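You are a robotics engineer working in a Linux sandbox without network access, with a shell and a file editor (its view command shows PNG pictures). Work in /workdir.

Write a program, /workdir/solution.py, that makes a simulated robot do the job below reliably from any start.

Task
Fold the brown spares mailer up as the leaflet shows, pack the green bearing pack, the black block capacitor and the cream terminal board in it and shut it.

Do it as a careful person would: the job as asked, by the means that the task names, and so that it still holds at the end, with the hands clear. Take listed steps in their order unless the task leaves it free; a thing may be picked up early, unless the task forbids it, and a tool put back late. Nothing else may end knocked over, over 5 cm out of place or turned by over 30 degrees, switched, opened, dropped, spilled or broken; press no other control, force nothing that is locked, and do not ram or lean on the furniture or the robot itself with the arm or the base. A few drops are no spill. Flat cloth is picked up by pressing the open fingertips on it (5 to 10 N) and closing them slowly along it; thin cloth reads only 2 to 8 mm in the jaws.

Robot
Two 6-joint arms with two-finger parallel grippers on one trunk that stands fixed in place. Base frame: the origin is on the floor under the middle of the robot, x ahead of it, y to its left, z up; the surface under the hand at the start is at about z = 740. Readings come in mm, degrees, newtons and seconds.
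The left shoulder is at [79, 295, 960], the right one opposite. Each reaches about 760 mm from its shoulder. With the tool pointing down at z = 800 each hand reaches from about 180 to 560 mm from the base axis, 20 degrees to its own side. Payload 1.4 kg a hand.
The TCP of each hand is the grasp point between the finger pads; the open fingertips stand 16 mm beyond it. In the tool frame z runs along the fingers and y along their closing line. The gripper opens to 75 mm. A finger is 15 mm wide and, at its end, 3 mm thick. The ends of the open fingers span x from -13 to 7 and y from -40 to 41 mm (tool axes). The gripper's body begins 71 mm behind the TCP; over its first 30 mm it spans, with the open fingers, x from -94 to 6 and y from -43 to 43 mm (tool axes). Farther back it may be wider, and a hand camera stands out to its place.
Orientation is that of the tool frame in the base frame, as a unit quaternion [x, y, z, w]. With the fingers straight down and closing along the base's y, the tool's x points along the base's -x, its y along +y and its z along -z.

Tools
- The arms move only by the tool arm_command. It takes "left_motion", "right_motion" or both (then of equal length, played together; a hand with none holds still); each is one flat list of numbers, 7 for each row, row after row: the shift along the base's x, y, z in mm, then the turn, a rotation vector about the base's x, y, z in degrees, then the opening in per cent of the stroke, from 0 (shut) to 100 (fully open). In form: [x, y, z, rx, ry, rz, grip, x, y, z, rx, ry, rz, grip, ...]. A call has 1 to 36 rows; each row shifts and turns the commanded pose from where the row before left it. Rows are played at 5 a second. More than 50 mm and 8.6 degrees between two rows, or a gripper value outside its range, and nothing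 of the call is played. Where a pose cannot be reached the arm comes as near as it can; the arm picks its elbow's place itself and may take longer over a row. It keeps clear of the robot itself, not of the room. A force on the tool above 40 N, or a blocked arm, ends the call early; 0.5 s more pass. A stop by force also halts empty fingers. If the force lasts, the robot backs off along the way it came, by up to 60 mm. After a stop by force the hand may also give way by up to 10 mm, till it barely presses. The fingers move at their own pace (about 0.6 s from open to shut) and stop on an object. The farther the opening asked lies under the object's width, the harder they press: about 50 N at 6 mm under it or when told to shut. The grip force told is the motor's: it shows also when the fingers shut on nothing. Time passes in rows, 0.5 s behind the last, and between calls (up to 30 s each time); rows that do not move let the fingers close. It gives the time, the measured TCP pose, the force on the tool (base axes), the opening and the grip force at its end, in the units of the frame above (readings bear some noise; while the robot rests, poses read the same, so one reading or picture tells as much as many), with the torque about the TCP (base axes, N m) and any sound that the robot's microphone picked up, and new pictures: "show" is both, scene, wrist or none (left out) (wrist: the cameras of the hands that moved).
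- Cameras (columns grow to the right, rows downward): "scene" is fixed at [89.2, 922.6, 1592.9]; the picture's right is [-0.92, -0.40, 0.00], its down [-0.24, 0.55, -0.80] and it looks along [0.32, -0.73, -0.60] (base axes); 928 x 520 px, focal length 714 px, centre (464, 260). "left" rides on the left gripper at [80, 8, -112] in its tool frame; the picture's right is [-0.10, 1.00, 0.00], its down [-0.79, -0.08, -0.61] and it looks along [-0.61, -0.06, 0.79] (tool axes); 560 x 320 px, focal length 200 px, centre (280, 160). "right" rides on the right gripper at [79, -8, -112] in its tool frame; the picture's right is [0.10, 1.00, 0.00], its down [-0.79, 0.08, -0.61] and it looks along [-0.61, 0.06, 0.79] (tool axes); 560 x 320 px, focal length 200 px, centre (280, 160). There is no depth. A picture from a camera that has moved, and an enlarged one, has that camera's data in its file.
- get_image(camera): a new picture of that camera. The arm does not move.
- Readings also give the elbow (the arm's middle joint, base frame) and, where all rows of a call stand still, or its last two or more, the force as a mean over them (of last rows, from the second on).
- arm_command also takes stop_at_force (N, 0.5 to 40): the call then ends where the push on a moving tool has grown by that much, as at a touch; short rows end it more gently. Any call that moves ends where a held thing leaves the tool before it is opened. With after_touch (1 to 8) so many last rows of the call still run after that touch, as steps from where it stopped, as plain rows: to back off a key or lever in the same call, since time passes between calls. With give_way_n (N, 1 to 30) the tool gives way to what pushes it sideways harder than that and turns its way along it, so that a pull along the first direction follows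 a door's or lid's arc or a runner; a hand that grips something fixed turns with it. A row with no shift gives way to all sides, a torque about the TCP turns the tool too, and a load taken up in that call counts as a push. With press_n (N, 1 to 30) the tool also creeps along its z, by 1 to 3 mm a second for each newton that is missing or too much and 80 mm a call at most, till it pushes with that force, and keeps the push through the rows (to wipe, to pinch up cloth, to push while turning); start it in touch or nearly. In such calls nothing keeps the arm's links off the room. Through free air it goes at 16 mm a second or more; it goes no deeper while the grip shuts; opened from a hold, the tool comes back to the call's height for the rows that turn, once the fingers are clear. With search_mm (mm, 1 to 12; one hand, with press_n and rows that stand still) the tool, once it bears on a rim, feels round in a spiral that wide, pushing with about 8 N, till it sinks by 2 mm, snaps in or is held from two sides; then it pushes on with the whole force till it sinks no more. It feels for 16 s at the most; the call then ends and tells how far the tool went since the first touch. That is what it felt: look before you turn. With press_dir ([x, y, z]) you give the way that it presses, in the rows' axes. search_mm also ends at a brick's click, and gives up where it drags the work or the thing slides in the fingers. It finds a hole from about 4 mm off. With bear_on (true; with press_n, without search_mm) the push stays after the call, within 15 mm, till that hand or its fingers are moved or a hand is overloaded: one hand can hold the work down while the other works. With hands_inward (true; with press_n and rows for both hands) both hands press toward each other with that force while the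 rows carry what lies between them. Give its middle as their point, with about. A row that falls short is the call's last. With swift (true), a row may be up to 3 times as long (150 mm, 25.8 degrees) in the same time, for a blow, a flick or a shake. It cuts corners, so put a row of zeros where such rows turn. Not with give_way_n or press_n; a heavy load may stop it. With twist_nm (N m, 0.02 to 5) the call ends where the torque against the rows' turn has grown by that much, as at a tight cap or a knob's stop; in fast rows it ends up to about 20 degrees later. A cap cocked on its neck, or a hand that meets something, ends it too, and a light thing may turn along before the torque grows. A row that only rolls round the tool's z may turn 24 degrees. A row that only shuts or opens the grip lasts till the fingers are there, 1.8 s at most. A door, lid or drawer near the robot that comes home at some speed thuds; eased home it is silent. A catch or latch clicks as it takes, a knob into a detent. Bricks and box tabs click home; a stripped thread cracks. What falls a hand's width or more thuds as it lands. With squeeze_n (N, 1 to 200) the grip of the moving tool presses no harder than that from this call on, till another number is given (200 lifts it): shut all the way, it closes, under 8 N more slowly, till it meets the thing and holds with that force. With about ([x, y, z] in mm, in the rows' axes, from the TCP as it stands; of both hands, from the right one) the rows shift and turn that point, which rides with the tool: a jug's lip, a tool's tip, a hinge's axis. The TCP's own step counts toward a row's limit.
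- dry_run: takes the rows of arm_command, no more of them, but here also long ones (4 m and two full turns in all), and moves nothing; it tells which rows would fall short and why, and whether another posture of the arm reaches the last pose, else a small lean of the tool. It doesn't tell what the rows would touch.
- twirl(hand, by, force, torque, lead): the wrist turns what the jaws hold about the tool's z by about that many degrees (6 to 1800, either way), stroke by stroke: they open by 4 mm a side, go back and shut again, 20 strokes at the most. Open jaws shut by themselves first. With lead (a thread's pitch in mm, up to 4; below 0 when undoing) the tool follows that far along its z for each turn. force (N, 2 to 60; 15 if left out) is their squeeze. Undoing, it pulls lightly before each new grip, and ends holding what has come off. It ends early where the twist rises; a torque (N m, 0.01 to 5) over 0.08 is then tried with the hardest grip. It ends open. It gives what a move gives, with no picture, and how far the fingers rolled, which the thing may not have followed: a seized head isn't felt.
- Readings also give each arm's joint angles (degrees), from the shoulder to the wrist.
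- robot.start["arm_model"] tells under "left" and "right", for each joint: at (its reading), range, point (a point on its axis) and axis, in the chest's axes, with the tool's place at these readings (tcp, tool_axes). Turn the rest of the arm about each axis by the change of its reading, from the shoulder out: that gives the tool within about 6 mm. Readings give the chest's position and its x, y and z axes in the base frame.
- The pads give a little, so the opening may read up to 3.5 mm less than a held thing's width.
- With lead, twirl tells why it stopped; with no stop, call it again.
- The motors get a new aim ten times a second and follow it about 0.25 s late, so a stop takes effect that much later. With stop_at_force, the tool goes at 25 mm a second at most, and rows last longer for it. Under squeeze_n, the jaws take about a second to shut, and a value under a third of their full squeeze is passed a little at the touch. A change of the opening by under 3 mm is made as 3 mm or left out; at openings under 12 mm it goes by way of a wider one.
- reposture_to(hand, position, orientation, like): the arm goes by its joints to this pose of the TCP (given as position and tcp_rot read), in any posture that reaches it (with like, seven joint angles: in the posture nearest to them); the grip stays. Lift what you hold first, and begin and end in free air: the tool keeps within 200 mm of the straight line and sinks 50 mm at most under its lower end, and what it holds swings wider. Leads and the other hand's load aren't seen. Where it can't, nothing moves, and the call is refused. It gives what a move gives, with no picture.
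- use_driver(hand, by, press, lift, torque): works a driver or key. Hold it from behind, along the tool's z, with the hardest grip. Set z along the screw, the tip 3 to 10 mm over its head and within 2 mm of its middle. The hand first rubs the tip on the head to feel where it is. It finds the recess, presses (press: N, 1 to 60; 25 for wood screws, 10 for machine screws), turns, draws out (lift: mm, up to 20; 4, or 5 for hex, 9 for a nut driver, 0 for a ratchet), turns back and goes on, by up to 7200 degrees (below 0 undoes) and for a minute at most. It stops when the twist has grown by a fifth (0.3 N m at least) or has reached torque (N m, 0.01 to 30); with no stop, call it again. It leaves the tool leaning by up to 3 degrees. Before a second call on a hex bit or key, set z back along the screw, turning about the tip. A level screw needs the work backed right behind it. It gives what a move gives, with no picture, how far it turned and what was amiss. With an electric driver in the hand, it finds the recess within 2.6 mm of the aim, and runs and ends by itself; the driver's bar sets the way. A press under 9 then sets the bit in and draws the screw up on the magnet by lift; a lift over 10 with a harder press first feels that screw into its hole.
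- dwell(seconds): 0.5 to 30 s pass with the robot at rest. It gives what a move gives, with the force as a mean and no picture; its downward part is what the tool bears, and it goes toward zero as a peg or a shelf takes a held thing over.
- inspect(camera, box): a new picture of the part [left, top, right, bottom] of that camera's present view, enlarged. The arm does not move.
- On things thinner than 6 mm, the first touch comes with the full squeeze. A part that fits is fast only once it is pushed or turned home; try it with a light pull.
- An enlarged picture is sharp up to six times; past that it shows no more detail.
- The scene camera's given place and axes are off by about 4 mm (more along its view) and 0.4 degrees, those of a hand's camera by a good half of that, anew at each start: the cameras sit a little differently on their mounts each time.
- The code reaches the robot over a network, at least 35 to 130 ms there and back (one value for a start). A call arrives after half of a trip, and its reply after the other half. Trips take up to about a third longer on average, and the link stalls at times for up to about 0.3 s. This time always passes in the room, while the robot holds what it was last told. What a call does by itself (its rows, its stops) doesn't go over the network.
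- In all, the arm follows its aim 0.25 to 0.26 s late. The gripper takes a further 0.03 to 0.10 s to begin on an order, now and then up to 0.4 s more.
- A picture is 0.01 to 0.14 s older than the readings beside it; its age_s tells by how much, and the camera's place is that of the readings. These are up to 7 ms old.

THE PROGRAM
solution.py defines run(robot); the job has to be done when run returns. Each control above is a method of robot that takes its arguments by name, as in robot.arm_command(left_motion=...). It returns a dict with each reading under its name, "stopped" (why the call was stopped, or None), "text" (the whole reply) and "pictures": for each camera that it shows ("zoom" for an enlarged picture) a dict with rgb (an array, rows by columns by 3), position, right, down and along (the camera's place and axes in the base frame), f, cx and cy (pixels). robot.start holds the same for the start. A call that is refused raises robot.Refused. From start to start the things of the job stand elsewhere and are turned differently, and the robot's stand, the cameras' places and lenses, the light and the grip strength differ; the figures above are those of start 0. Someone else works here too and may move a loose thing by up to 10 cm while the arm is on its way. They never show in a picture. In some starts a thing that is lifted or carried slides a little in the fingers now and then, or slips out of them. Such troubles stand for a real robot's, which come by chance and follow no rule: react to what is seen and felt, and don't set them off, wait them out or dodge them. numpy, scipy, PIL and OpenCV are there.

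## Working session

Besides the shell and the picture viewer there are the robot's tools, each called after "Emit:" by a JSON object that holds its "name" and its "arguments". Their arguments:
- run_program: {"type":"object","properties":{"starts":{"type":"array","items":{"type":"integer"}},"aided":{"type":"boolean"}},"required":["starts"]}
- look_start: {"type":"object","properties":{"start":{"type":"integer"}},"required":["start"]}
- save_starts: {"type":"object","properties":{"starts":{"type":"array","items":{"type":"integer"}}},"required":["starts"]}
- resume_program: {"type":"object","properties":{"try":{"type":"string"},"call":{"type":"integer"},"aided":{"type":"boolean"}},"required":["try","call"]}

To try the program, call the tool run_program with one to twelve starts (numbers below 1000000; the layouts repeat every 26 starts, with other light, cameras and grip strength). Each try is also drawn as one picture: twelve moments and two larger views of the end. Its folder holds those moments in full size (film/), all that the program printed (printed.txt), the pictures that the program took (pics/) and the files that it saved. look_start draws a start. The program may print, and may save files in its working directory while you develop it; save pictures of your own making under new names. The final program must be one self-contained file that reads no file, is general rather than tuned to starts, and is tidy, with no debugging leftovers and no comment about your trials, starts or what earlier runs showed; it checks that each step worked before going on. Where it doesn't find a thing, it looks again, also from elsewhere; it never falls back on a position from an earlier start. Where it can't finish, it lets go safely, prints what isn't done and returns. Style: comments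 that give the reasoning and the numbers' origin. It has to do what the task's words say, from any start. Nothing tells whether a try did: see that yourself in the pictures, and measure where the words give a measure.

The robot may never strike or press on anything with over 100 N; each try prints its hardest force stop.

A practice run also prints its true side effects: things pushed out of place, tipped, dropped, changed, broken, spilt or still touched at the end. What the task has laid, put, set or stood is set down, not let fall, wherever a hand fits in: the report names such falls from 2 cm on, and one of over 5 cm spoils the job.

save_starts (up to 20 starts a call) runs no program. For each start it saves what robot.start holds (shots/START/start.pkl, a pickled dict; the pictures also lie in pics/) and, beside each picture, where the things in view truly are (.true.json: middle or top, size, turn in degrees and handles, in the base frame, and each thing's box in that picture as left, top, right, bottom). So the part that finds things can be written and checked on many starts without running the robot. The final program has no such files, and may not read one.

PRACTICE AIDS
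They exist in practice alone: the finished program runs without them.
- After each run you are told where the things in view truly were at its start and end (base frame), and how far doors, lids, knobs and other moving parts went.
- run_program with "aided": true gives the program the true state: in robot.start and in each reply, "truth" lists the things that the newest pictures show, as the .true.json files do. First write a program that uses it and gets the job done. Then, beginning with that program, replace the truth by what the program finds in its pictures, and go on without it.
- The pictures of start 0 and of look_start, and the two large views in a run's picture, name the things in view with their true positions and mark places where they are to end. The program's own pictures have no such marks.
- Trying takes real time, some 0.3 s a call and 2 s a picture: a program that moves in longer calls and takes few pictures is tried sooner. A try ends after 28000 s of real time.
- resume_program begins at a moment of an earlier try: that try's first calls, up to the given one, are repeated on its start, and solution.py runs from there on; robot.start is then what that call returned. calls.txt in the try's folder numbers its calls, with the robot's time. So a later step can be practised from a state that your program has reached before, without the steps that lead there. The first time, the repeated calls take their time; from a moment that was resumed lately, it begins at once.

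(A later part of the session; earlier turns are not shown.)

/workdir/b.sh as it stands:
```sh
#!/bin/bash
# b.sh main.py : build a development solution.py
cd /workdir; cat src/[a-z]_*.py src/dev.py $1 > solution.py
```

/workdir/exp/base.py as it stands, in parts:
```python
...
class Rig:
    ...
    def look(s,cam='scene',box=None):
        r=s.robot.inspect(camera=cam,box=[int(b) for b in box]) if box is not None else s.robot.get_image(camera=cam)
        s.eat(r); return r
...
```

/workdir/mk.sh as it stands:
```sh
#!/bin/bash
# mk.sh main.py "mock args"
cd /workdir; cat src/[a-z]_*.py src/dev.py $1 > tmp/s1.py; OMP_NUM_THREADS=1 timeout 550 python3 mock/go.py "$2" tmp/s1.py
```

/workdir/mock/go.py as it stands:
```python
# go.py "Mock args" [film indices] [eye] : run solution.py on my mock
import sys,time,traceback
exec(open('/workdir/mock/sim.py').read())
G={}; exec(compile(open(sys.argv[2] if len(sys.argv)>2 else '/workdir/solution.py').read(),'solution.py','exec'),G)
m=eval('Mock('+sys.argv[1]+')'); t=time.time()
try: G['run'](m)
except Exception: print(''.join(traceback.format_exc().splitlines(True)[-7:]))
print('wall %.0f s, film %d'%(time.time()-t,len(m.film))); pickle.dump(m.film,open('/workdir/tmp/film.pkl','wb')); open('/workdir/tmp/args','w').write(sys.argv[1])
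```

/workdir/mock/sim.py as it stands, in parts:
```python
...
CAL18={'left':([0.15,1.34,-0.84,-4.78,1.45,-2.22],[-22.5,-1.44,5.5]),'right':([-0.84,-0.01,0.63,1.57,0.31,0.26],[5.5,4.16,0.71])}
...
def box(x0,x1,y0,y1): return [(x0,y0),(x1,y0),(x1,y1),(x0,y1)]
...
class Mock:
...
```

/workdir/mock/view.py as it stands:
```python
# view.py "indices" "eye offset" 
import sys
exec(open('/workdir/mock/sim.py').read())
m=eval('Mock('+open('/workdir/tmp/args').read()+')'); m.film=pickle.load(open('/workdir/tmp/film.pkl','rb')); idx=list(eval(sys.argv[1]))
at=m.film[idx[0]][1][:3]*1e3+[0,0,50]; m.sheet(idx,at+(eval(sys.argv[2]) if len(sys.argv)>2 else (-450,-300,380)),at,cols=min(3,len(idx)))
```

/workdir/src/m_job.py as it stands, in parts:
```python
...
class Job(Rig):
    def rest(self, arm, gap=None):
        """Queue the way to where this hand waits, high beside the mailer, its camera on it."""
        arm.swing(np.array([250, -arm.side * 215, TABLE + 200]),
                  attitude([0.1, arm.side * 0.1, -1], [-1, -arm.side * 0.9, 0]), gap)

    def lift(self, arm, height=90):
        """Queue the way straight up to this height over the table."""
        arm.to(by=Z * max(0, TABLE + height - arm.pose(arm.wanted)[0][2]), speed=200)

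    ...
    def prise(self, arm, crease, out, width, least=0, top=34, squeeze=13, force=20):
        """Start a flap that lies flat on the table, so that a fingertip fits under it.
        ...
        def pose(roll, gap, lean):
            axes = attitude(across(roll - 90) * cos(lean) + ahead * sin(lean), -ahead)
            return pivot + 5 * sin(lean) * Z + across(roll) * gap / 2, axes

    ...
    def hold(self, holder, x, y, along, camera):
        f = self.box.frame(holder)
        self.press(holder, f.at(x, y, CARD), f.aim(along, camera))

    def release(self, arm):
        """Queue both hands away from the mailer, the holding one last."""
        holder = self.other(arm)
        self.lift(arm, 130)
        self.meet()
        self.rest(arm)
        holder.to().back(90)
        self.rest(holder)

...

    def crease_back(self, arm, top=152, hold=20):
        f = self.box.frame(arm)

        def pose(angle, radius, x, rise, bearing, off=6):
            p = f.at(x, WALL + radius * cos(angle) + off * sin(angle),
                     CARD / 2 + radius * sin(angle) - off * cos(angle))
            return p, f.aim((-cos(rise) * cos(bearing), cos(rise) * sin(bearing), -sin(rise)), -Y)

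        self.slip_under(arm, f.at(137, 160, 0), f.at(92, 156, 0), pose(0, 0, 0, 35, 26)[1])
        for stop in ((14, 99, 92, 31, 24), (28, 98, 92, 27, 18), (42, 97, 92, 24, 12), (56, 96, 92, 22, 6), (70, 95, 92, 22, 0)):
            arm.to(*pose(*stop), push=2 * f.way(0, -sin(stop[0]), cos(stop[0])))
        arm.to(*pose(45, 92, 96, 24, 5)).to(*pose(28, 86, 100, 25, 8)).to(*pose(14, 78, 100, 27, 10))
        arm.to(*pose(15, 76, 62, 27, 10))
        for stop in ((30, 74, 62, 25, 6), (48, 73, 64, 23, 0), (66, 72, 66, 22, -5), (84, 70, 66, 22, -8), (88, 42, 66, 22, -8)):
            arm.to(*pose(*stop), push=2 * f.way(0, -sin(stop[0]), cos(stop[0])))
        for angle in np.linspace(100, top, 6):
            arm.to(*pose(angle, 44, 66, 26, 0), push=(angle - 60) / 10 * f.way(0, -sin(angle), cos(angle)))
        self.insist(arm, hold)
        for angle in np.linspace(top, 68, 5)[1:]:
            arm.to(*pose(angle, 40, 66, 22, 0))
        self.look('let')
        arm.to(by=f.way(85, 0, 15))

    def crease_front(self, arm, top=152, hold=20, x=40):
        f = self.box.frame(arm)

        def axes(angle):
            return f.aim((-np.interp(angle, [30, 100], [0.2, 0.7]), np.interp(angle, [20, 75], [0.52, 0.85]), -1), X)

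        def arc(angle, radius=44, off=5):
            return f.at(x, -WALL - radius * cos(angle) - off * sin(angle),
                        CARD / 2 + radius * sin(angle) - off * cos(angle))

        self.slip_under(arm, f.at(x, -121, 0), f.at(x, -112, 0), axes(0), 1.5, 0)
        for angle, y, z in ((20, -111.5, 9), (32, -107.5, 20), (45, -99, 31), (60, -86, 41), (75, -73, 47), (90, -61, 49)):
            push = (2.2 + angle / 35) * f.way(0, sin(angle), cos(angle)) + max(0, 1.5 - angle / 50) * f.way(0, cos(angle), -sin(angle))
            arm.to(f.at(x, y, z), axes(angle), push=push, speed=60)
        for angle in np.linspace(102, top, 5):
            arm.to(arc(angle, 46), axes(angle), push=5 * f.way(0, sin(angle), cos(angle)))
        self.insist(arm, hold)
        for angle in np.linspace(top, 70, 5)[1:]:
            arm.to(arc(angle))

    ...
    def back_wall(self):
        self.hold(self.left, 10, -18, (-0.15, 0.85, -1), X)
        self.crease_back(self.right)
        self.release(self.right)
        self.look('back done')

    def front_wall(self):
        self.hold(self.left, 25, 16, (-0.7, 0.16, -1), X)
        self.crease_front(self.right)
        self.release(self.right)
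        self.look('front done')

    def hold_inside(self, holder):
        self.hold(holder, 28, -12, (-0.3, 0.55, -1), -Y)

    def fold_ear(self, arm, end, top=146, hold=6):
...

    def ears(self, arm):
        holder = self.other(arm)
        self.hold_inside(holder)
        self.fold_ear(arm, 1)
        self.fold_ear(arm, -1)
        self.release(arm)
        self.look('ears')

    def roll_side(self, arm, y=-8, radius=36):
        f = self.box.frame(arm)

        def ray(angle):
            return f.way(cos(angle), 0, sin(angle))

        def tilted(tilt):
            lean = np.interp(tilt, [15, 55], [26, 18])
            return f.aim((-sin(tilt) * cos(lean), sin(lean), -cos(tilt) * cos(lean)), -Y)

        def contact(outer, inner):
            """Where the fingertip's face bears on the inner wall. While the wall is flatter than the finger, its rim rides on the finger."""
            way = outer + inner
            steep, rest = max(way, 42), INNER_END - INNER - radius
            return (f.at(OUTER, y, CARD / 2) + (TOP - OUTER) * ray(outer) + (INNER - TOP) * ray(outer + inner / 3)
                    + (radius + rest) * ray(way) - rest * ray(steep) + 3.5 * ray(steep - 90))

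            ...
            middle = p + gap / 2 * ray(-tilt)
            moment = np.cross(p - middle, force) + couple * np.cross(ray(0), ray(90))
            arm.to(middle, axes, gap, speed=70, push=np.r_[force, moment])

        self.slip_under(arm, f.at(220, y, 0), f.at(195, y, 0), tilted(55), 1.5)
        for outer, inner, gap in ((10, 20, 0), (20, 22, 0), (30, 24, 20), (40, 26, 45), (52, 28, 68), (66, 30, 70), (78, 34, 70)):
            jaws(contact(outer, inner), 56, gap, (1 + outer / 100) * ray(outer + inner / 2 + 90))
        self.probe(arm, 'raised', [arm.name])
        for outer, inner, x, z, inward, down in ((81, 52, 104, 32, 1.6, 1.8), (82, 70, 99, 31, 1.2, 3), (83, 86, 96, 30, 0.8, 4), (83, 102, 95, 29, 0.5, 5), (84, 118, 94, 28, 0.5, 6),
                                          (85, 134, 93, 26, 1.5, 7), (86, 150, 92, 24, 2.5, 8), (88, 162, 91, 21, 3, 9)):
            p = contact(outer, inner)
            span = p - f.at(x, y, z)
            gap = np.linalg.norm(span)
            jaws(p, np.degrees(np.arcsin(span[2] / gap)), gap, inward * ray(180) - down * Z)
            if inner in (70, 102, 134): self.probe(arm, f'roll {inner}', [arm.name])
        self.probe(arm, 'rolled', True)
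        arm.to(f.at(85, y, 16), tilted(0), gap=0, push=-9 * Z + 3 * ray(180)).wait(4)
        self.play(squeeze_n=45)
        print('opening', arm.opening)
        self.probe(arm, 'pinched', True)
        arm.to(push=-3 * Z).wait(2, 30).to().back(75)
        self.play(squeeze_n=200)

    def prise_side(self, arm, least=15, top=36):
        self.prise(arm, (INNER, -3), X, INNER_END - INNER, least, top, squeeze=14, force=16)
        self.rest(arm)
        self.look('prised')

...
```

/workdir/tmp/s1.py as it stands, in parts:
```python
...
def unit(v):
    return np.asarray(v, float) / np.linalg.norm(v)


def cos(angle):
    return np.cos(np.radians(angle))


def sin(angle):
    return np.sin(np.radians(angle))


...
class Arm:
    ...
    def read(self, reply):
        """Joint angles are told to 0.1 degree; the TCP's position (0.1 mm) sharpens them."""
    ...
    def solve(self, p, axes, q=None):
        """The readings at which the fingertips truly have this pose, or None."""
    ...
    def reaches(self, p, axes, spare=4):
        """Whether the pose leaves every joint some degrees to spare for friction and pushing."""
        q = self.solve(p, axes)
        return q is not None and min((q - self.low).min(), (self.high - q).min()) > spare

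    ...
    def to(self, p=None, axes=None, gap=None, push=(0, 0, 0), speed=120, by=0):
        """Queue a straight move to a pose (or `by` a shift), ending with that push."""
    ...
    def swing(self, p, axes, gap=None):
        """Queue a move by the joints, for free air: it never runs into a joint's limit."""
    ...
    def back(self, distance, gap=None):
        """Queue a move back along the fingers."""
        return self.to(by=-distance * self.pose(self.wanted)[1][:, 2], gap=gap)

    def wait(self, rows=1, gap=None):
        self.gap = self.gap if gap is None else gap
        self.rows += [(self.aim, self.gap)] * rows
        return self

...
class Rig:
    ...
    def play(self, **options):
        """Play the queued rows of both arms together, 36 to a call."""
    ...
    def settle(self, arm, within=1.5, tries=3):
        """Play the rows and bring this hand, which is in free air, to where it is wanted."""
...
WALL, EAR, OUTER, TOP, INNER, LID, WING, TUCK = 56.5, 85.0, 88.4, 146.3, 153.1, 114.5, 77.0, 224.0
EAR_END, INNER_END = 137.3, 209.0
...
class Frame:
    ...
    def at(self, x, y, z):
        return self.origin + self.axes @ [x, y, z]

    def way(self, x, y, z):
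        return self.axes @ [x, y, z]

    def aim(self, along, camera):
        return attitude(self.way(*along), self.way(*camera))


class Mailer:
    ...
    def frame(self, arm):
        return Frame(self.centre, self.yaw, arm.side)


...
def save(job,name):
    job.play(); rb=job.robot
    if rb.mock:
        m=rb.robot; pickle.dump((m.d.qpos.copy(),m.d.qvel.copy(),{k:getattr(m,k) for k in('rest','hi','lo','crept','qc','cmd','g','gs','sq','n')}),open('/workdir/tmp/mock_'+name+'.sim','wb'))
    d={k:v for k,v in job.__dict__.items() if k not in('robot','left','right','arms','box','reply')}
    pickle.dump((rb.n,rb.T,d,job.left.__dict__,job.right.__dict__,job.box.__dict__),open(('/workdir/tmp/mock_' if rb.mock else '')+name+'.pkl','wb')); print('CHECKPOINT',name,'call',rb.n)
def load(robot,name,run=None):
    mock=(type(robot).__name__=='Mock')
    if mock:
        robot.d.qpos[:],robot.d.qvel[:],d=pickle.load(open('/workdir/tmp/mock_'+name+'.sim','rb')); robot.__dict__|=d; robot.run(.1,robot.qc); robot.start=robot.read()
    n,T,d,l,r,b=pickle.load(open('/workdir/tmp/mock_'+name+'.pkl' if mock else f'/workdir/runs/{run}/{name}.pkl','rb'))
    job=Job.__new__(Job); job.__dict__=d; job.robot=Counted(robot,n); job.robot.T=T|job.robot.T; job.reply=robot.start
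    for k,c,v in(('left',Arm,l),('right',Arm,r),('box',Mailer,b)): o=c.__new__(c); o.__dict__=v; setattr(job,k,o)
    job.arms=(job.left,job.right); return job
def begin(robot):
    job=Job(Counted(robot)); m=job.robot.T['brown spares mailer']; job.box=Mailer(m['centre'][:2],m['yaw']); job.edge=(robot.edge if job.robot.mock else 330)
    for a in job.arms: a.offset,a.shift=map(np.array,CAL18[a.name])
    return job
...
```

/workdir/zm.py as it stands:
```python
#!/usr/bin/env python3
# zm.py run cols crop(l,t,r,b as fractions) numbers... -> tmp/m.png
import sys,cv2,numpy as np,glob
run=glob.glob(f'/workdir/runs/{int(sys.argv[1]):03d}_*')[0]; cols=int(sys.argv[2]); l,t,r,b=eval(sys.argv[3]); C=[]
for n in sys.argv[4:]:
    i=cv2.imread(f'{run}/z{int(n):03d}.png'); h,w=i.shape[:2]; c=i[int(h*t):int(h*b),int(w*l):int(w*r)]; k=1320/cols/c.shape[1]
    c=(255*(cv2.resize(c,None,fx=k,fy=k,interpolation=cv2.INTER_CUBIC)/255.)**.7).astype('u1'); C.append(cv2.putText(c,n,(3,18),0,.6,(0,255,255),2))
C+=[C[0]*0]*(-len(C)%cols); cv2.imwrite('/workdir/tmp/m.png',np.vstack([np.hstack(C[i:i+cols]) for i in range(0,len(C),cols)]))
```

```bash
cd /workdir
python3 - <<'E'
s=open('src/m_job.py').read()
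s=s.replace("def crease_back(self, arm, top=152, hold=20):","def crease_back(self, arm, top=144, hold=28):")
s=s.replace("def crease_front(self, arm, top=152, hold=20, x=40):","def crease_front(self, arm, top=143, hold=28, x=40):")
s=s.replace("push=(angle - 60) / 10 * f.way(0, -sin(angle), cos(angle)))","push=angle / 30 * f.way(0, -sin(angle), cos(angle)))")
s=s.replace("self.hold(self.left, 10, -18, (-0.15, 0.85, -1), X)","self.hold(self.left, 30, -25, (-0.8, 1.3, -1), -Y)")
s=s.replace("self.hold(holder, 28, -12, (-0.3, 0.55, -1), -Y)","self.hold(holder, 28, -8, (-0.3, 0.55, -1), -Y)")
a=s.index("    def ears(self, arm):"); b=s.index("    def roll_side(")
s=s[:a]+'''    def ears(self, arm):
        self.fold_ear(arm, 1)
        self.fold_ear(arm, -1)
        self.lift(arm, 70)

    def square_up(self, arm):
        f = self.box.frame(arm)
        for end, bearing in ((1, -8), (-1, 48)):
            axes = f.aim((-cos(22) * cos(bearing), cos(22) * sin(bearing), -sin(22)), -Y)
            arm.swing(f.at(150, end * 100, 60), axes, 0).to(f.at(62, end * 95, 42))
            self.settle(arm, 3)
            arm.to(f.at(62, end * 60, 42), push=f.way(0, -1.2 * end, 0), speed=60).wait(8)
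            self.look('squared')
            arm.to(f.at(66, end * 85, 42)).to(f.at(150, end * 100, 60))
        self.look('off')

'''+s[b:]
s=s.replace("def roll_side(self, arm, y=-8, radius=36):","def roll_side(self, arm, y=-14, radius=36):")
s=s.replace("lean = np.interp(tilt, [15, 55], [26, 18])","lean = np.interp(tilt, [25, 55], [30, 22])")
a=s.index("        for outer, inner, x, z, inward, down in"); b=s.index("            p = contact(outer, inner)")
s=s[:a]+'''        for outer, inner, x, z, inward, down in ((90, 36, 108, 34, 2.4, 1.5), (91, 52, 102, 32, 2, 2.5), (91, 70, 97, 31, 1.1, 3.3), (90, 86, 94, 30, 0.5, 3.8), (89, 102, 93, 29, 0.7, 4), (88, 118, 92, 28, 1.2, 4),
                                          (88, 134, 92, 26, 2, 4), (88, 150, 91, 24, 2.7, 4), (89, 162, 91, 21, 3, 4)):
'''+s[b:]
s=s.replace("arm.to(f.at(85, y, 16), tilted(0), gap=0, push=-9 * Z + 3 * ray(180)).wait(4)","arm.to(f.at(85, y, 18), tilted(0), gap=0, push=-4 * Z + 3 * ray(180)).wait(4)")
s=s.replace("        arm.to(push=-3 * Z).wait(2, 30).to().back(75)\n","        arm.to().wait(3, 40).back(75)\n")
a=s.index("    def prise_side(")
s=s[:a]+'''    def prise_side(self, arm, least=20, top=36):
        self.prise(arm, (INNER, -10), X, INNER_END - INNER, least, top, squeeze=14, force=16)
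        self.look('prised')

    def sides(self):
        self.hold_inside(self.left)
        self.ears(self.right)
        self.prise_side(self.right)
        self.release(self.right)
        self.look('ears'); save(self, 'ears1')
        self.sides2()

    def sides2(self):
        self.hold_inside(self.right)
        self.ears(self.left)
        self.prise_side(self.left)
        self.square_up(self.left); save(self, 'square')
        self.side(self.left)

    def side(self, arm):
        self.roll_side(arm)
        self.release(arm)
        self.look('side')
'''
open('src/m_job.py','w').write(s)
E
cat > t/c.py <<'E'
def run(robot):
    job=begin(robot); job.rest(job.left); job.rest(job.right); job.play(); job.back_wall(); job.front_wall(); save(job,'walls'); job.sides()
E
./mk.sh t/c.py "blank=(411,-7,-89),edge=330,angles={'front wall':15,'right lid wing':17}" | cut -c1-330
```

```text
felt 0.24741686595702372
hover miss [ 0.3  0.  -0.3]
[under] c5 t11 box(411,-7,-89,tilt0) FW15 RLW35
      f44 hits: base/Ltip 24, Rlid wing/Rtip 2, Rtip/table 4
under miss [0.5 4.8 3.7]
short 9.918396462621166 push [-2.8 -0.  -3.9]
short 8.059342862999303 push [-4.6 -0.1 -6.3]
short 6.325146874868654 push [-6.  -0.1 -8.2]
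[flat] c9 t18 box(399,1,-91,tilt0) BW127 lid-18 RLW17
      f77 hits: back wall/Rtip 58, base/Ltip 62, Lbody/lid 2, lid/Rtip 60, Rback ear/Rtip 19, Rfinger/Rlid wing 4, Rlid wing/Rtip 6
[held] c10 t46 box(399,1,-91,tilt0) BW130 lid-25
      f78 hits: back wall/Rtip 11, base/Ltip 20, Lbody/lid 2, Lfinger/Llid wing 2
[let] c11 t48 box(399,1,-91,tilt0) BW76 lid-11
      f86 hits: back wall/Rtip 11, base/Ltip 33, Lbody/lid 2, Lfinger/Llid wing 2, Rback ear/Rtip 1
[back done] c12 t55 box(399,1,-91,tilt0) 
      f116 hits: base/Ltip 17, Lcamera/stand 21
felt -7.084185787514718
hover miss [0.  0.1 0.1]
[under] c18 t63 box(399,1,-91,tilt0) 
      f147 hits: base/Ltip 19
under miss [-0.1 -0.5 -0.1]
short 2.287483927977817 push [ 3.  -0.1 -4. ]
[flat] c19 t66 box(399,1,-91,tilt0) FW139 LFE-5 RFE-5
      f163 hits: base/Ltip 24, front wall/Rtip 9
[held] c20 t94 box(399,1,-91,tilt0) 
      f164 hits: base/Ltip 16, front wall/Rtip 9
[front done] c21 t100 box(399,1,-91,tilt0) FW82 LFE-0 RFE-0
      f192 hits: base/Ltip 24, front wall/Rtip 8
CHECKPOINT walls call 21
short -2.6506675674005664 push [0.6 0.4 0. ]
[flat] c23 t107 box(399,1,-91,tilt0) RBE141
      f223 hits: base/Ltip 16, Rback ear/Rtip 3
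[held] c24 t113 box(399,1,-91,tilt0) 
      f224 hits: base/Ltip 16, Rback ear/Rtip 2
[ear off] c25 t114 box(399,1,-91,tilt0) RBE82
      f231 hits: base/Ltip 17, Rback ear/Rtip 2
short 0.7750757209886328 push [-0.6  0.4  0. ]
[flat] c27 t119 box(399,1,-91,tilt0) RFE139
      f251 hits: base/Ltip 17, Rfront ear/Rtip 4
[held] c28 t125 box(399,1,-91,tilt0) 
      f252 hits: base/Ltip 16, Rfront ear/Rtip 2
[ear off] c29 t127 box(399,1,-91,tilt0) RFE80
      f259 hits: base/Ltip 16, Rfront ear/Rtip 2
lean 20
gap 61.9 miss [ 0.  -0.4 -0.4]
[rolled] c34 t137 box(399,1,-91,tilt0) RFE89 RIW35 RWT4
      f301 hits: base/Ltip 23, Rback ear/Rfinger 2, Rfinger/Rfront ear 2, Rinner wall/Rtip 32, Router wall/Rtip 23, Rtip/Rwall top 21, Rtip/table 26
gap 51.9
[prised] c35 t140 box(399,1,-91,tilt0) RFE80 RIW15 RWT-0
      f317 hits: base/Ltip 24, Rback ear/Rfinger 19, Rfinger/Rfront ear 2, Rinner wall/Rtip 22, Rtip/Rwall top 12
[ears] c36 t144 box(399,1,-91,tilt0) 
      f336 hits: base/Ltip 16
CHECKPOINT ears1 call 36
short -2.559297929790158 push [ 0.6 -0.4  0. ]
[flat] c38 t151 box(399,1,-91,tilt0) LBE141
      f366 hits: base/Rtip 16, Lback ear/Ltip 3
[held] c39 t157 box(399,1,-91,tilt0) 
      f367 hits: base/Rtip 16, Lback ear/Ltip 2
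[ear off] c40 t159 box(399,1,-91,tilt0) LBE82
      f374 hits: base/Rtip 16, Lback ear/Ltip 2
short 0.9536174529752092 push [-0.6 -0.4  0. ]
[flat] c42 t163 box(399,1,-91,tilt0) LFE138
      f394 hits: base/Rtip 16, Lfront ear/Ltip 4
[held] c43 t169 box(399,1,-91,tilt0) 
      f395 hits: base/Rtip 16, Lfront ear/Ltip 2
[ear off] c44 t171 box(399,1,-91,tilt0) LFE80
      f402 hits: base/Rtip 16, Lfront ear/Ltip 2
lean 20
gap 61.7 miss [ 0.4 -0.7 -0.5]
[rolled] c48 t180 box(399,1,-91,tilt0) LFE89 LIW35 LWT4
      f442 hits: base/Rtip 42, Lback ear/Lfinger 2, Lfinger/Lfront ear 1, Linner wall/Ltip 32, Louter wall/Ltip 16, Ltip/Lwall top 22, Ltip/table 27
gap 52.0
[prised] c49 t184 box(399,1,-91,tilt0) LFE80 LIW15 LWT-0
      f458 hits: base/Rtip 25, Lback ear/Lfinger 22, Lfinger/Lfront ear 1, Linner wall/Ltip 23, Ltip/Lwall top 25
    s.n+=1; r=f(**kw); s.eat(r)
    ^^^^^^^^^^^^^^^^^^^^^
  File "solution.py", line 697, in square_up
    f = self.box.frame(arm)
  File "solution.py", line 209, in swing
    raise OutOfReach(f"the {self.name} hand can't reach {np.round(p)}")
OutOfReach: the left hand can't reach [502. 149. 800.]

wall 143 s, film 459
```

```bash
cd /workdir; ./zm.py 40 2 "(0,0,1,1)" 49 53 55 70; cp tmp/m.png tmp/m1.png; ls runs/040_start18/film; python3 mock/view.py "[30,62,68,72,77,95]" "(-100,-600,250)"
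```

```text
00_44s.png
01_59s.png
02_65s.png
03_76s.png
04_82s.png
05_93s.png
06_116s.png
07_132s.png
08_140s.png
09_189s.png
10_204s.png
11_225s.png
```

View /workdir/tmp/m1.png

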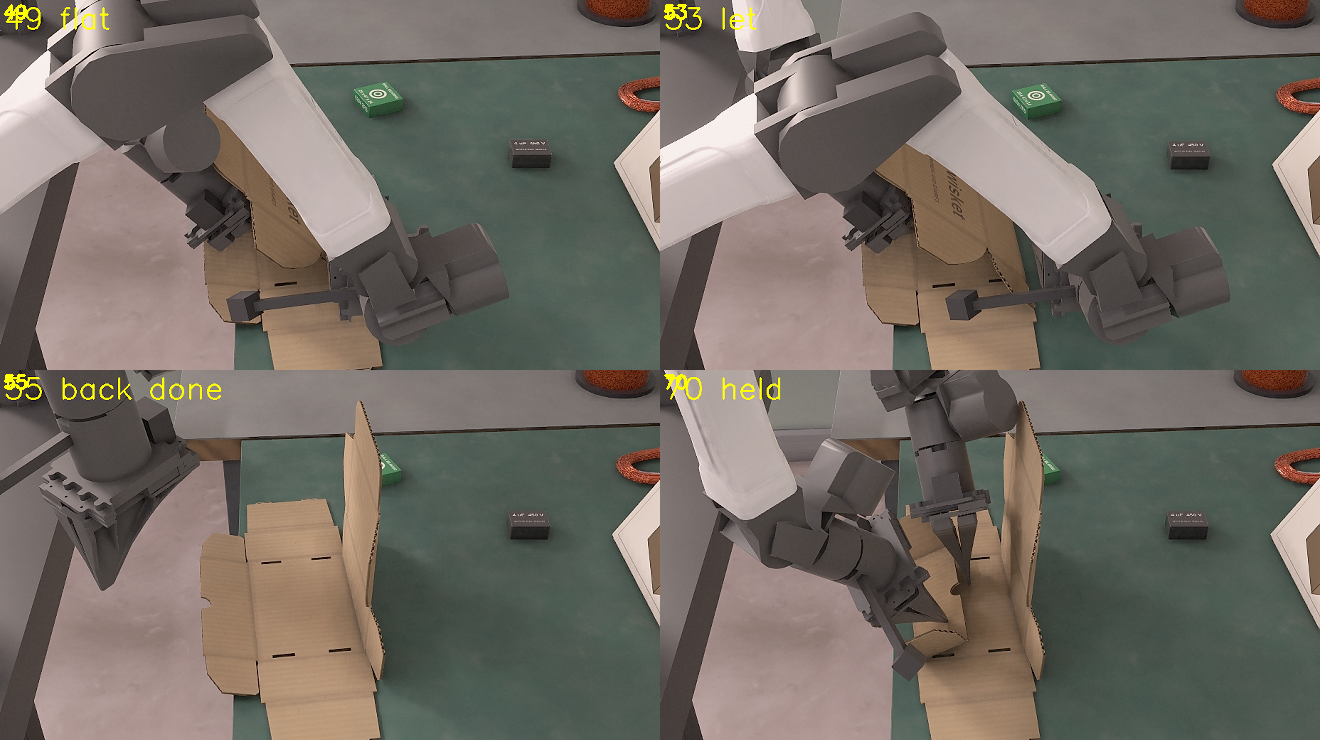

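View /workdir/tmp/m.png

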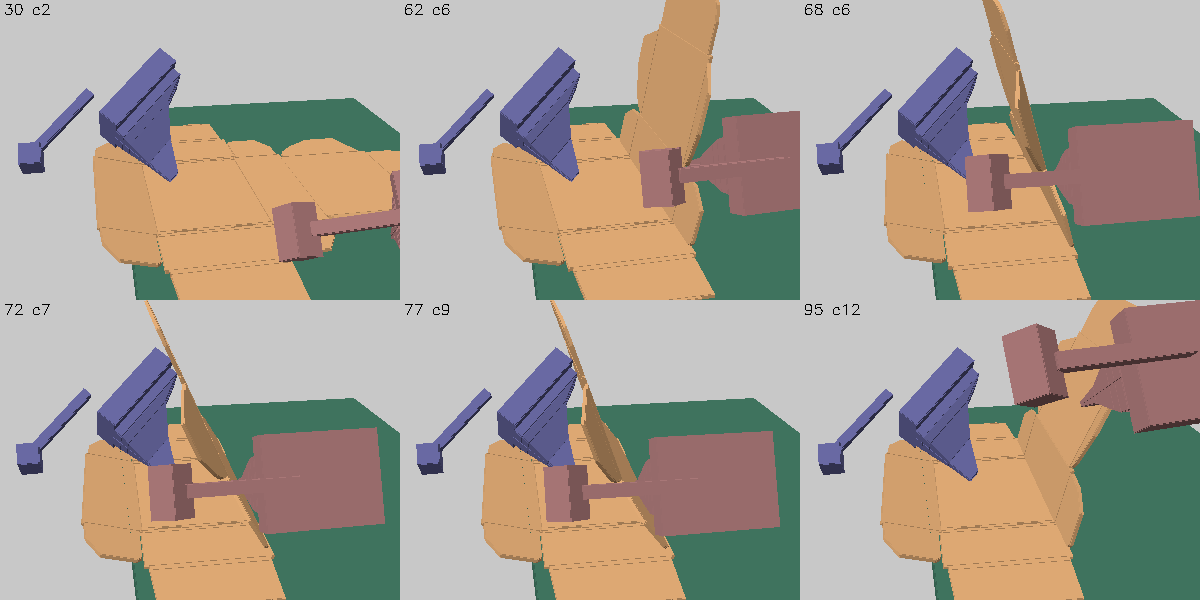

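```bash
cd /workdir; python3 - <<'E'
s=open('src/m_job.py').read()
s=s.replace("self.hold(self.left, 30, -25, (-0.8, 1.3, -1), -Y)","self.hold(self.left, 22, -18, (-0.9, 0.9, -1), X + Y)")
s=s.replace("        holder.to().back(90)\n","        holder.to().to(by=90 * unit(Z - holder.pose(holder.wanted)[1][:, 2]))\n")
s=s.replace("for end, bearing in ((1, -8), (-1, 48)):","for end, bearing in ((1, 2), (-1, 48)):")
open('src/m_job.py','w').write(s)
E
cat > t/b.py <<'E'
def run(robot):
    job=begin(robot)
    for arm in job.arms:
        f=job.box.frame(arm)
        for end,bs in ((1,(-10,-5,0,5,10)),(-1,(30,40,50))):
          for rise in (22,30,38):
            print(arm.name,end,rise,[b for b in bs if all(arm.reaches(p,f.aim((-cos(rise)*cos(b),cos(rise)*sin(b),-sin(rise)),-Y)) for p in (f.at(150,end*100,60),f.at(62,end*95,42),f.at(62,end*60,42)))])
E
./mk.sh t/b.py "blank=(411,-7,-89),edge=330" | cut -c1-330
cat > t/c.py <<'E'
def run(robot):
    job=begin(robot); job.rest(job.left); job.rest(job.right); job.play(); job.back_wall()
E
./mk.sh t/c.py "blank=(411,-7,-89),edge=330,angles={'front wall':15,'right lid wing':17}" | cut -c1-330
```

```text
left 1 22 [0, 5, 10]
left 1 30 [0, 5, 10]
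left 1 38 [-5, 0, 5, 10]
left -1 22 [30]
left -1 30 [30, 40]
left -1 38 [30, 40, 50]
right 1 22 [0, 5, 10]
right 1 30 [-5, 0, 5, 10]
right 1 38 [-5, 0, 5, 10]
right -1 22 []
right -1 30 [30, 40]
right -1 38 [30, 40, 50]
wall 1 s, film 1
felt 0.23754763991793748
hover miss [ 0.3  0.  -0.3]
[under] c5 t11 box(411,-7,-89,tilt0) FW15 RLW35
      f47 hits: base/Ltip 16, Rlid wing/Rtip 2, Rtip/table 4
under miss [0.5 5.  3.8]
short 8.990195388348182 push [-2.8 -0.  -3.9]
short 2.837399295873479 push [-4.4 -0.1 -6.1]
short 1.6472345190578592 push [-4.9 -0.1 -6.8]
[flat] c8 t18 box(401,-0,-91,tilt0) BW132 lid-3 RLW17
      f78 hits: back wall/Rtip 177, base/Ltip 76, Lwrist/tuck 4, lid/Rtip 41, Rfinger/Rlid wing 9, Rlid wing/Rtip 31
[held] c9 t46 box(401,-0,-91,tilt0) BW134 lid-6 tuck-2
      f79 hits: back wall/Rtip 6, base/Ltip 16, Lwrist/tuck 3
[let] c10 t48 box(401,-0,-91,tilt0) BW79 lid-0 tuck-0
      f86 hits: back wall/Rtip 6, base/Ltip 29, Lwrist/tuck 14, Rback ear/Rtip 0
[back done] c11 t55 box(401,-0,-91,tilt0) 
      f117 hits: base/Ltip 17
wall 32 s, film 118
```

```bash
cd /workdir; cat > mock/clear.py <<'E'
# static clearance queries: exec this, then gap(hand,p,axes,opening,angles) -> nearest pairs
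exec(open('/workdir/mock/sim.py').read())
G={}; exec(''.join(open(f'/workdir/src/{n}.py').read() for n in('a_base','b_arm','c_mailer')),G)
def setup(**k):
    global m,arms,box
    m=Mock(**k); arms={h:G['Arm'](m.start,h) for h in('left','right')}; b=k.get('blank',(400,0,-90)); box=G['Mailer'](b[:2],b[2])
    for h,a in arms.items(): a.offset,a.shift=map(np.array,CAL18[h])
def place(h,p,axes,opening=0):
    a=arms[h]
    if not a.reaches(p,axes): return False
    q=a.solve(p,axes); i=m.aq[h]; m.d.qpos[i:i+6]=np.radians(q+a.offset-m.K[h].q0); m.d.qpos[i+6:i+8]=opening/2e3; return True
def fold(ang):
    for n,v in ang.items(): m.d.qpos[m.m.joint(n).qposadr[0]]=np.radians(v)
def gaps(A,B,lim=60):
    mujoco.mj_kinematics(m.m,m.d); N=[m.m.geom(i).name.split('#')[0] for i in range(m.m.ngeom)]; o={}
    for i,a in enumerate(N):
        if A(a):
            for j,b in enumerate(N):
                if B(b):
                    v=mujoco.mj_geomDistance(m.m,m.d,i,j,lim/1e3,None)*1e3
                    if v<o.get((a,b),lim-.01): o[a,b]=v
    return sorted((round(v),a,b) for (a,b),v in o.items())
PARTS=('tip','finger','body','motor','motor5','stalk','camera','wrist','fore','upper')
hand=lambda h,skip=():(lambda n:n.startswith(h) and n.split()[-1] in PARTS and n.split()[-1] not in skip)
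E
cat > tmp/q.py <<'E'
exec(open('/workdir/mock/clear.py').read())
setup(blank=(403,0,-90),edge=330); f=box.frame(arms['left']); R=[]
for x,y in((15,-5),(25,-15),(35,-15),(35,-30)):
  for rise in (30,36,42):
    for b in (15,30,45,60):
      for roll in (-25,0,25):
        c,s=G['cos'],G['sin']; al=np.array([-c(rise)*c(b),c(rise)*s(b),-s(rise)]); h=np.array([s(b),c(b),0]); up=np.cross(al,h); up*=np.sign(up[2])
        ax=f.aim(al,h*c(roll)+up*s(roll))
        if not place('left',f.at(x,y,6),ax): continue
        g=[]
        for a in (125,135,145):
            fold({'back wall':a,'front wall':15}); g+=gaps(hand('left',('tip',)),lambda n:n in m.P and n not in('base','front wall','left front ear') or n in('stand','table'))
        R.append((min(g),x,y,rise,b,roll,sorted(g)[1:3]))
for r in sorted(R)[::-1][:14]: print(r)
E
OMP_NUM_THREADS=1 timeout 500 python3 tmp/q.py
```

```text
((-5, 'left wrist', 'stand'), 35, -30, 36, 60, 0, [(-5, 'left wrist', 'stand'), (-5, 'left wrist', 'stand')])
((-6, 'left body', 'tuck'), 35, -30, 42, 60, 25, [(-5, 'left body', 'lid'), (0, 'left stalk', 'tuck')])
((-8, 'left body', 'lid'), 35, -30, 36, 45, 0, [(-7, 'left body', 'left lid wing'), (-7, 'left wrist', 'stand')])
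((-12, 'left wrist', 'stand'), 35, -30, 30, 60, -25, [(-12, 'left wrist', 'stand'), (-12, 'left wrist', 'stand')])
((-12, 'left body', 'tuck'), 35, -15, 30, 45, -25, [(-11, 'left body', 'left lid wing'), (-11, 'left body', 'lid')])
((-12, 'left body', 'tuck'), 35, -30, 36, 45, -25, [(-11, 'left body', 'left lid wing'), (-11, 'left body', 'lid')])
((-12, 'left body', 'tuck'), 25, -15, 30, 45, -25, [(-11, 'left body', 'lid'), (-10, 'left body', 'left lid wing')])
((-12, 'left body', 'lid'), 35, -15, 36, 60, 0, [(-5, 'left wrist', 'stand'), (-5, 'left wrist', 'stand')])
((-12, 'left body', 'lid'), 25, -15, 36, 60, 0, [(-5, 'left wrist', 'stand'), (-5, 'left wrist', 'stand')])
((-12, 'left body', 'left lid wing'), 35, -30, 30, 30, -25, [(-7, 'left body', 'lid'), (-7, 'left body', 'tuck')])
((-13, 'left wrist', 'stand'), 35, -30, 30, 30, 0, [(-13, 'left wrist', 'stand'), (-13, 'left wrist', 'stand')])
((-13, 'left body', 'lid'), 35, -30, 42, 60, 0, [(-9, 'left body', 'tuck'), (0, 'left wrist', 'tuck')])
((-14, 'left wrist', 'stand'), 35, -30, 30, 45, -25, [(-14, 'left wrist', 'stand'), (-14, 'left wrist', 'stand')])
((-14, 'left body', 'lid'), 15, -5, 30, 45, 0, [(-12, 'left wrist', 'stand'), (-12, 'left wrist', 'stand')])
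```

```bash
cd /workdir; python3 - <<'E'
s=open('src/m_job.py').read()
s=s.replace("self.hold(self.left, 22, -18, (-0.9, 0.9, -1), X + Y)","self.hold(self.left, 10, -3, (-0.15, 0.85, -1), X)")
s=s.replace("def crease_back(self, arm, top=144, hold=28):","def crease_back(self, arm, top=142, hold=28):")
s=s.replace("""for end, bearing in ((1, 2), (-1, 48)):
            axes = f.aim((-cos(22) * cos(bearing), cos(22) * sin(bearing), -sin(22)), -Y)""","""for end, rise, bearing in ((1, 24, 2), (-1, 34, 40)):
            axes = f.aim((-cos(rise) * cos(bearing), cos(rise) * sin(bearing), -sin(rise)), -Y)""")
s=s.replace("f.at(62, end * 60, 42), push=f.way(0, -1.2 * end, 0)","f.at(62, 1.5 + end * 61.5, 42), push=f.way(0, -1.2 * end, 0)")
s=s.replace("f.at(62, 1.5 + end * 61.5, 42)","f.at(62, end * 62 - 2, 42)")
open('src/m_job.py','w').write(s)
E
cat > t/c.py <<'E'
def run(robot):
    job=begin(robot); job.rest(job.left); job.rest(job.right); job.play(); job.hold_inside(job.left); job.square_up(job.right); job.side(job.right)
E
./mk.sh t/c.py "blank=(416,-4,-85),edge=330,angles={'front wall':83,'back wall':81,'lid':-3,'right lid wing':18,**{s+e:84 for s in('left ','right ') for e in('front ear','back ear')},'left inner wall':9,'right inner wall':11}" | cut -c1-330
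```

```text
[squared] c3 t9 box(416,-4,-85,tilt0) BW92 FW83 LBE84 LFE84 LIW9 lid-3 RBE84 RFE84 RIW11 RLW18
      f37 hits: back wall/Rtip 2, base/Ltip 26
[squared] c5 t17 box(416,-4,-85,tilt0) BW80 FW92
      f75 hits: back wall/Rtip 2, base/Ltip 17, front wall/Rtip 6
[off] c6 t18 box(416,-4,-85,tilt0) FW83
      f81 hits: base/Ltip 16, front wall/Rtip 3
felt 0.31398623128455805
hover miss [-0.3  0.1 -0.2]
[under] c10 t24 box(416,-4,-85,tilt0) RIW14 ROW3 RWT3
      f102 hits: base/Ltip 16, Rinner wall/Rtip 1, Rtip/table 4
under miss [ 2.2 -2.4 -0.8]
[raised] c11 t26 box(416,-4,-85,tilt0) RBE87 RFE88 RIW19 ROW82 RWT9
      f114 hits: base/Ltip 16, Rinner wall/Rtip 1
      r tip [108.8 -15.5  70.2] miss [1.  1.5 0.4] F [-1.4  0.2 -0.2] read [0. 0. 0.] dq [-0.1 -0.1 -0.  -0.2  0.1  0. ]
[roll 70] c12 t28 box(416,-4,-85,tilt0) RBE91 RFE90 RIW28 ROW90 RWT43
      f119 hits: base/Ltip 21, Rinner wall/Rtip 3
      r tip [ 74.7 -16.   53.6] miss [-0.3  1.8  2.2] F [-0.9  0.2 -3.3] read [0. 0. 0.] dq [-0.1 -0.1 -0.1 -0.3 -0.2 -0. ]
[roll 102] c13 t29 box(416,-4,-85,tilt0) RIW31 RWT68
      f122 hits: base/Ltip 24, Rinner wall/Rtip 4, Router wall/Rtip 6
      r tip [ 71.7 -15.9  43.5] miss [-0.2  1.8  1.9] F [-0.4  0.2 -4.1] read [0. 0. 0.] dq [-0.1 -0.1 -0.1 -0.3 -0.1 -0.1]
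[roll 134] c14 t29 box(416,-4,-85,tilt0) RBE96 RIW53 RWT74
      f125 hits: base/Ltip 37, Rinner wall/Rtip 7, Router wall/Rtip 8
      r tip [ 73.  -15.8  36.2] miss [ 1.5  1.6 -1.8] F [-2.6  1.4 -6.5] read [0. 0. 0.] dq [-0.   0.3 -0.  -0.4  0.5 -0.2]
[rolled] c15 t30 box(416,-4,-85,tilt0) BW81 RBE90 RIW81 ROW89
      f128 hits: base/Ltip 27, Rinner wall/Rtip 5, Router wall/Rtip 8
      r tip [ 80.  -15.6  30.8] miss [ 0.1  1.4 -5.1] F [-5.   2.8 -8.9] read [0. 0. 0.] dq [ 0.1  1.1 -0.  -1.2  0.5  0.4]
opening 9.1
[pinched] c16 t32 box(416,-4,-85,tilt0) RIW110 ROW90 RWT70
      f137 hits: base/Ltip 20, Rfinger/Rinner wall 49, Rfinger/Router wall 29, Rinner wall/Rtip 50, Router wall/Rtip 46
      r tip [ 85.  -15.3  27.7] miss [ 0.2  1.1 -9.7] F [ -4.1   4.4 -12.7] read [0. 0. 0.] dq [-0.2  1.6  0.5 -2.4 -0.3 -0. ]
[side] c18 t39 box(416,-4,-85,tilt0) BW83 RIW108
      f166 hits: base/Ltip 16, Rfinger/Rinner wall 21, Rfinger/Router wall 23, Rinner wall/Rtip 29, Router wall/Rtip 33
wall 19 s, film 167
```

```bash
cd /workdir; python3 - <<'E'
s=open('src/m_job.py').read()
s=s.replace("(88, 134, 92, 26, 2, 4), (88, 150, 91, 24, 2.7, 4), (89, 162, 91, 21, 3, 4))","(88, 134, 92, 27, 2, 4), (88, 150, 91, 26, 2.7, 4), (89, 162, 91, 25, 3, 4))")
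s=s.replace("arm.to(f.at(85, y, 18), tilted(0)","arm.to(f.at(85, y, 25), tilted(0)")
s=s.replace("if inner in (70, 102, 134): self.probe","if inner in (52, 86, 118, 150): self.probe")
open('src/m_job.py','w').write(s)
E
cat > t/a.py <<'E'
def run(robot):
    job=load(robot,'ears','036_start18')
    job.hold_inside(job.left); job.prise_side(job.right); job.square_up(job.right); save(job,'sq'); job.side(job.right); save(job,'s1')
E
./b.sh t/a.py
```

```text
(no output)
```

Emit:
{"name": "resume_program", "arguments": {"try": "036_start18", "call": 119, "aided": true}}

```text
start 18: the program crashed; ended at 288 s after 39 calls; force stops 0; side effects: sp box is still touched; sp box right side is still touched; sp box right inner is still touched; picture: runs/041_start18/film.png
truly, at the start (base frame, mm): brown spares mailer middle [469.0, -72.0, 741.0], turned -87.0 degrees; green bearing pack middle [523.0, 262.0, 749.0], turned -70.0 degrees; brown spares mailer inside top [473.0, -72.0, 743.0], turned -87.0 degrees; black block capacitor middle [696.0, 104.0, 750.0], turned 13.0 degrees; cream terminal board middle [407.0, -386.0, 751.0], turned -152.0 degrees; brown spares mailer right front ear middle [391.0, -186.0, 741.0], turned to -0.0 degrees (shut 90.0, open 0.0); brown spares mailer front wall middle [384.0, -76.0, 741.0], turned to 0.0 degrees (shut 90.0, open 0.0); brown spares mailer right outer wall middle [475.0, -189.0, 741.0], turned to -0.0 degrees (shut 90.0, open 0.0); brown spares mailer left front ear middle [380.0, 33.0, 741.0], turned to -0.0 degrees (shut 90.0, open 0.0); brown spares mailer right wall top middle [477.0, -222.0, 741.0], turned to 0.0 degrees (shut 90.0, open 0.0); brown spares mailer right inner wall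 middle [478.0, -254.0, 741.0], turned to 0.0 degrees (shut 90.0, open 0.0); brown spares mailer left outer wall middle [463.0, 45.0, 741.0], turned to -0.0 degrees (shut 90.0, open 0.0); brown spares mailer right back ear middle [559.0, -178.0, 741.0], turned to 0.0 degrees (shut 90.0, open 0.0); brown spares mailer back wall middle [555.0, -68.0, 741.0], turned to -0.0 degrees (shut 90.0, open 0.0); brown spares mailer left wall top middle [462.0, 78.0, 741.0], turned to 0.0 degrees (shut 90.0, open 0.0); brown spares mailer left inner wall middle [460.0, 109.0, 741.0], turned to 0.0 degrees (shut 90.0, open 0.0)
truly, at the end (base frame, mm): brown spares mailer middle [417.0, -4.0, 741.0], turned -86.0 degrees; green bearing pack middle [523.0, 263.0, 749.0], turned -70.0 degrees; brown spares mailer inside top [421.0, -4.0, 743.0], turned -86.0 degrees; black block capacitor middle [697.0, 124.0, 750.0], turned -4.0 degrees; cream terminal board middle [407.0, -386.0, 751.0], turned -152.0 degrees; brown spares mailer right front ear middle [388.0, -92.0, 772.0], turned to 90.1 degrees (shut 90.0, open 0.0); brown spares mailer right outer wall middle [424.0, -93.0, 771.0], turned to 89.6 degrees (shut 90.0, open 0.0); brown spares mailer right inner wall middle [423.0, -77.0, 775.0], turned to 88.4 degrees (shut 90.0, open 0.0); brown spares mailer right wall top middle [424.0, -90.0, 801.0], turned to 72.7 degrees (shut 90.0, open 0.0); brown spares mailer front wall middle [357.0, -9.0, 770.0], turned to 82.4 degrees (shut 90.0, open 0.0); brown spares mailer left front ear middle [375.0, 80.0, 772.0], turned to 84.5 degrees (shut 90.0, open 0.0); brown spares mailer right back ear middle [459.0, -86.0, 772.0], turned to 91.0 degrees (shut 90.0, open 0.0); brown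 spares mailer left back ear middle [446.0, 85.0, 772.0], turned to 84.7 degrees (shut 90.0, open 0.0); brown spares mailer left outer wall middle [408.0, 113.0, 742.0], turned to 0.1 degrees (shut 90.0, open 0.0); brown spares mailer back wall middle [478.0, 0.0, 770.0], turned to 81.8 degrees (shut 90.0, open 0.0); brown spares mailer left wall top middle [405.0, 145.0, 742.0], turned to -0.1 degrees (shut 90.0, open 0.0)
truly, parts that move: brown spares mailer right front ear turns from 90 (shut) to 0 (open) degrees: -0 at the start, -0 to 93.7 on the way, 90.1 at the end; brown spares mailer front wall turns from 90 (shut) to 0 (open) degrees: 0 at the start, 0 to 92.4 on the way, 82.4 at the end; brown spares mailer right outer wall turns from 90 (shut) to 0 (open) degrees: -0 at the start, -0.1 to 90.8 on the way, 89.6 at the end; brown spares mailer left front ear turns from 90 (shut) to 0 (open) degrees: -0 at the start, -0 to 84.5 on the way, 84.5 at the end; brown spares mailer right wall top turns from 90 (shut) to 0 (open) degrees: 0 at the start, -0.1 to 74.6 on the way, 72.7 at the end; brown spares mailer right inner wall turns from 90 (shut) to 0 (open) degrees: 0 at the start, 0 to 88.4 on the way, 88.4 at the end; brown spares mailer left outer wall turns from 90 (shut) to 0 (open) degrees: -0 at the start, -0 to 0.1 on the way, 0.1 at the end; brown spares mailer right back ear turns from 90 (shut) to 0 (open) degrees: 0 at the start, 0 to 93.4 on the way, 91 at the end
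ed] c128 t250 box(417,-4,-86,tilt0) RBE88 RFE84 RIW13 RWT-0
[squared] c133 t258 box(417,-4,-86,tilt0) BW92 lid-5 RLW19
[squared] c136 t267 box(417,-4,-86,tilt0) BW81 FW92
[off] c138 t268 box(417,-4,-86,tilt0) FW83
CHECKPOINT sq call 138
felt -1.9950429102216858
hover miss [ 0.4  0.3 -0.3]
[under] c147 t278 box(417,-4,-86,tilt0) RIW17 ROW2 RWT2
under miss [ 2.4 -1.7 -3.1]
[raised] c149 t281 box(417,-4,-86,tilt0) RFE87 RIW25 ROW79 RWT8
      r tip [106.9 -12.9  76.7] miss [ 3.  -1.1 -6.1] F [-1.2  0.7 -0.7] read [-1.8 -3.9  3.4] dq [-0.2  0.5  0.6 -0.7  0.8  0. ]
[roll 52] c151 t282 box(417,-4,-86,tilt0) RBE92 RFE93 RIW36 ROW91 RWT16
      r tip [ 79.2 -15.1  62.1] miss [ 1.1  1.1 -1. ] F [-2.3  1.  -3.3] read [-1.9 -0.1  2.8] dq [-0.1  0.   0.4 -0.8  0.5  0.3]
[roll 86] c153 t284 box(417,-4,-86,tilt0) RIW39 RWT43
      r tip [ 72.6 -15.4  51.3] miss [-0.9  1.4 -0.6] F [-1.9  1.3 -5.5] read [ 0.1 -4.   2.5] dq [ 0.2  0.2  0.1 -0.9  0.3  0.3]
[roll 118] c155 t285 box(417,-4,-86,tilt0) RIW45 RWT65
      r tip [ 71.3 -15.6  44.2] miss [ 0.9  1.6 -4.1] F [-2.4  1.8 -6.9] read [-1.7  1.2  0.4] dq [ 0.   0.8 -0.1 -0.7  0.5 -0.1]
[roll 150] c157 t286 box(417,-4,-86,tilt0) RIW70 RWT74
      r tip [ 74.7 -15.7  34. ] miss [ 2.4  1.7 -3.4] F [ -4.5   3.4 -10.9] read [-5.8  4.9 -7.8] dq [ 0.2  0.5  0.1 -0.7  1.3  0.1]
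  !! 158 stopped in row 1 (right hand): the held thing left the tool; the commanded pose is now the measured one
Traceback (most recent call last):
  File "solution.py", line 846, in run
    job.hold_inside(job.left); job.prise_side(job.right); job.square_up(job.right); save(job,'sq'); job.side(job.right); save(job,'s1')
                                                                                                    ~~~~~~~~^^^^^^^^^^^
  File "solution.py", line 766, in side
    self.roll_side(arm)
    ~~~~~~~~~~~~~~^^^^^
  File "solution.py", line 738, in roll_side
    self.probe(arm, 'rolled', True)
    ~~~~~~~~~~^^^^^^^^^^^^^^^^^^^^^
  File "solution.py", line 830, in probe
    job.play(); c=job.box.centre.copy(),job.box.yaw
    ~~~~~~~~^^
  File "solution.py", line 300, in play
    raise Stopped(reply["stopped"])
<run_path>.Stopped: stopped in row 1 (right hand): the held thing left the tool; the commanded pose is now the measured one
```

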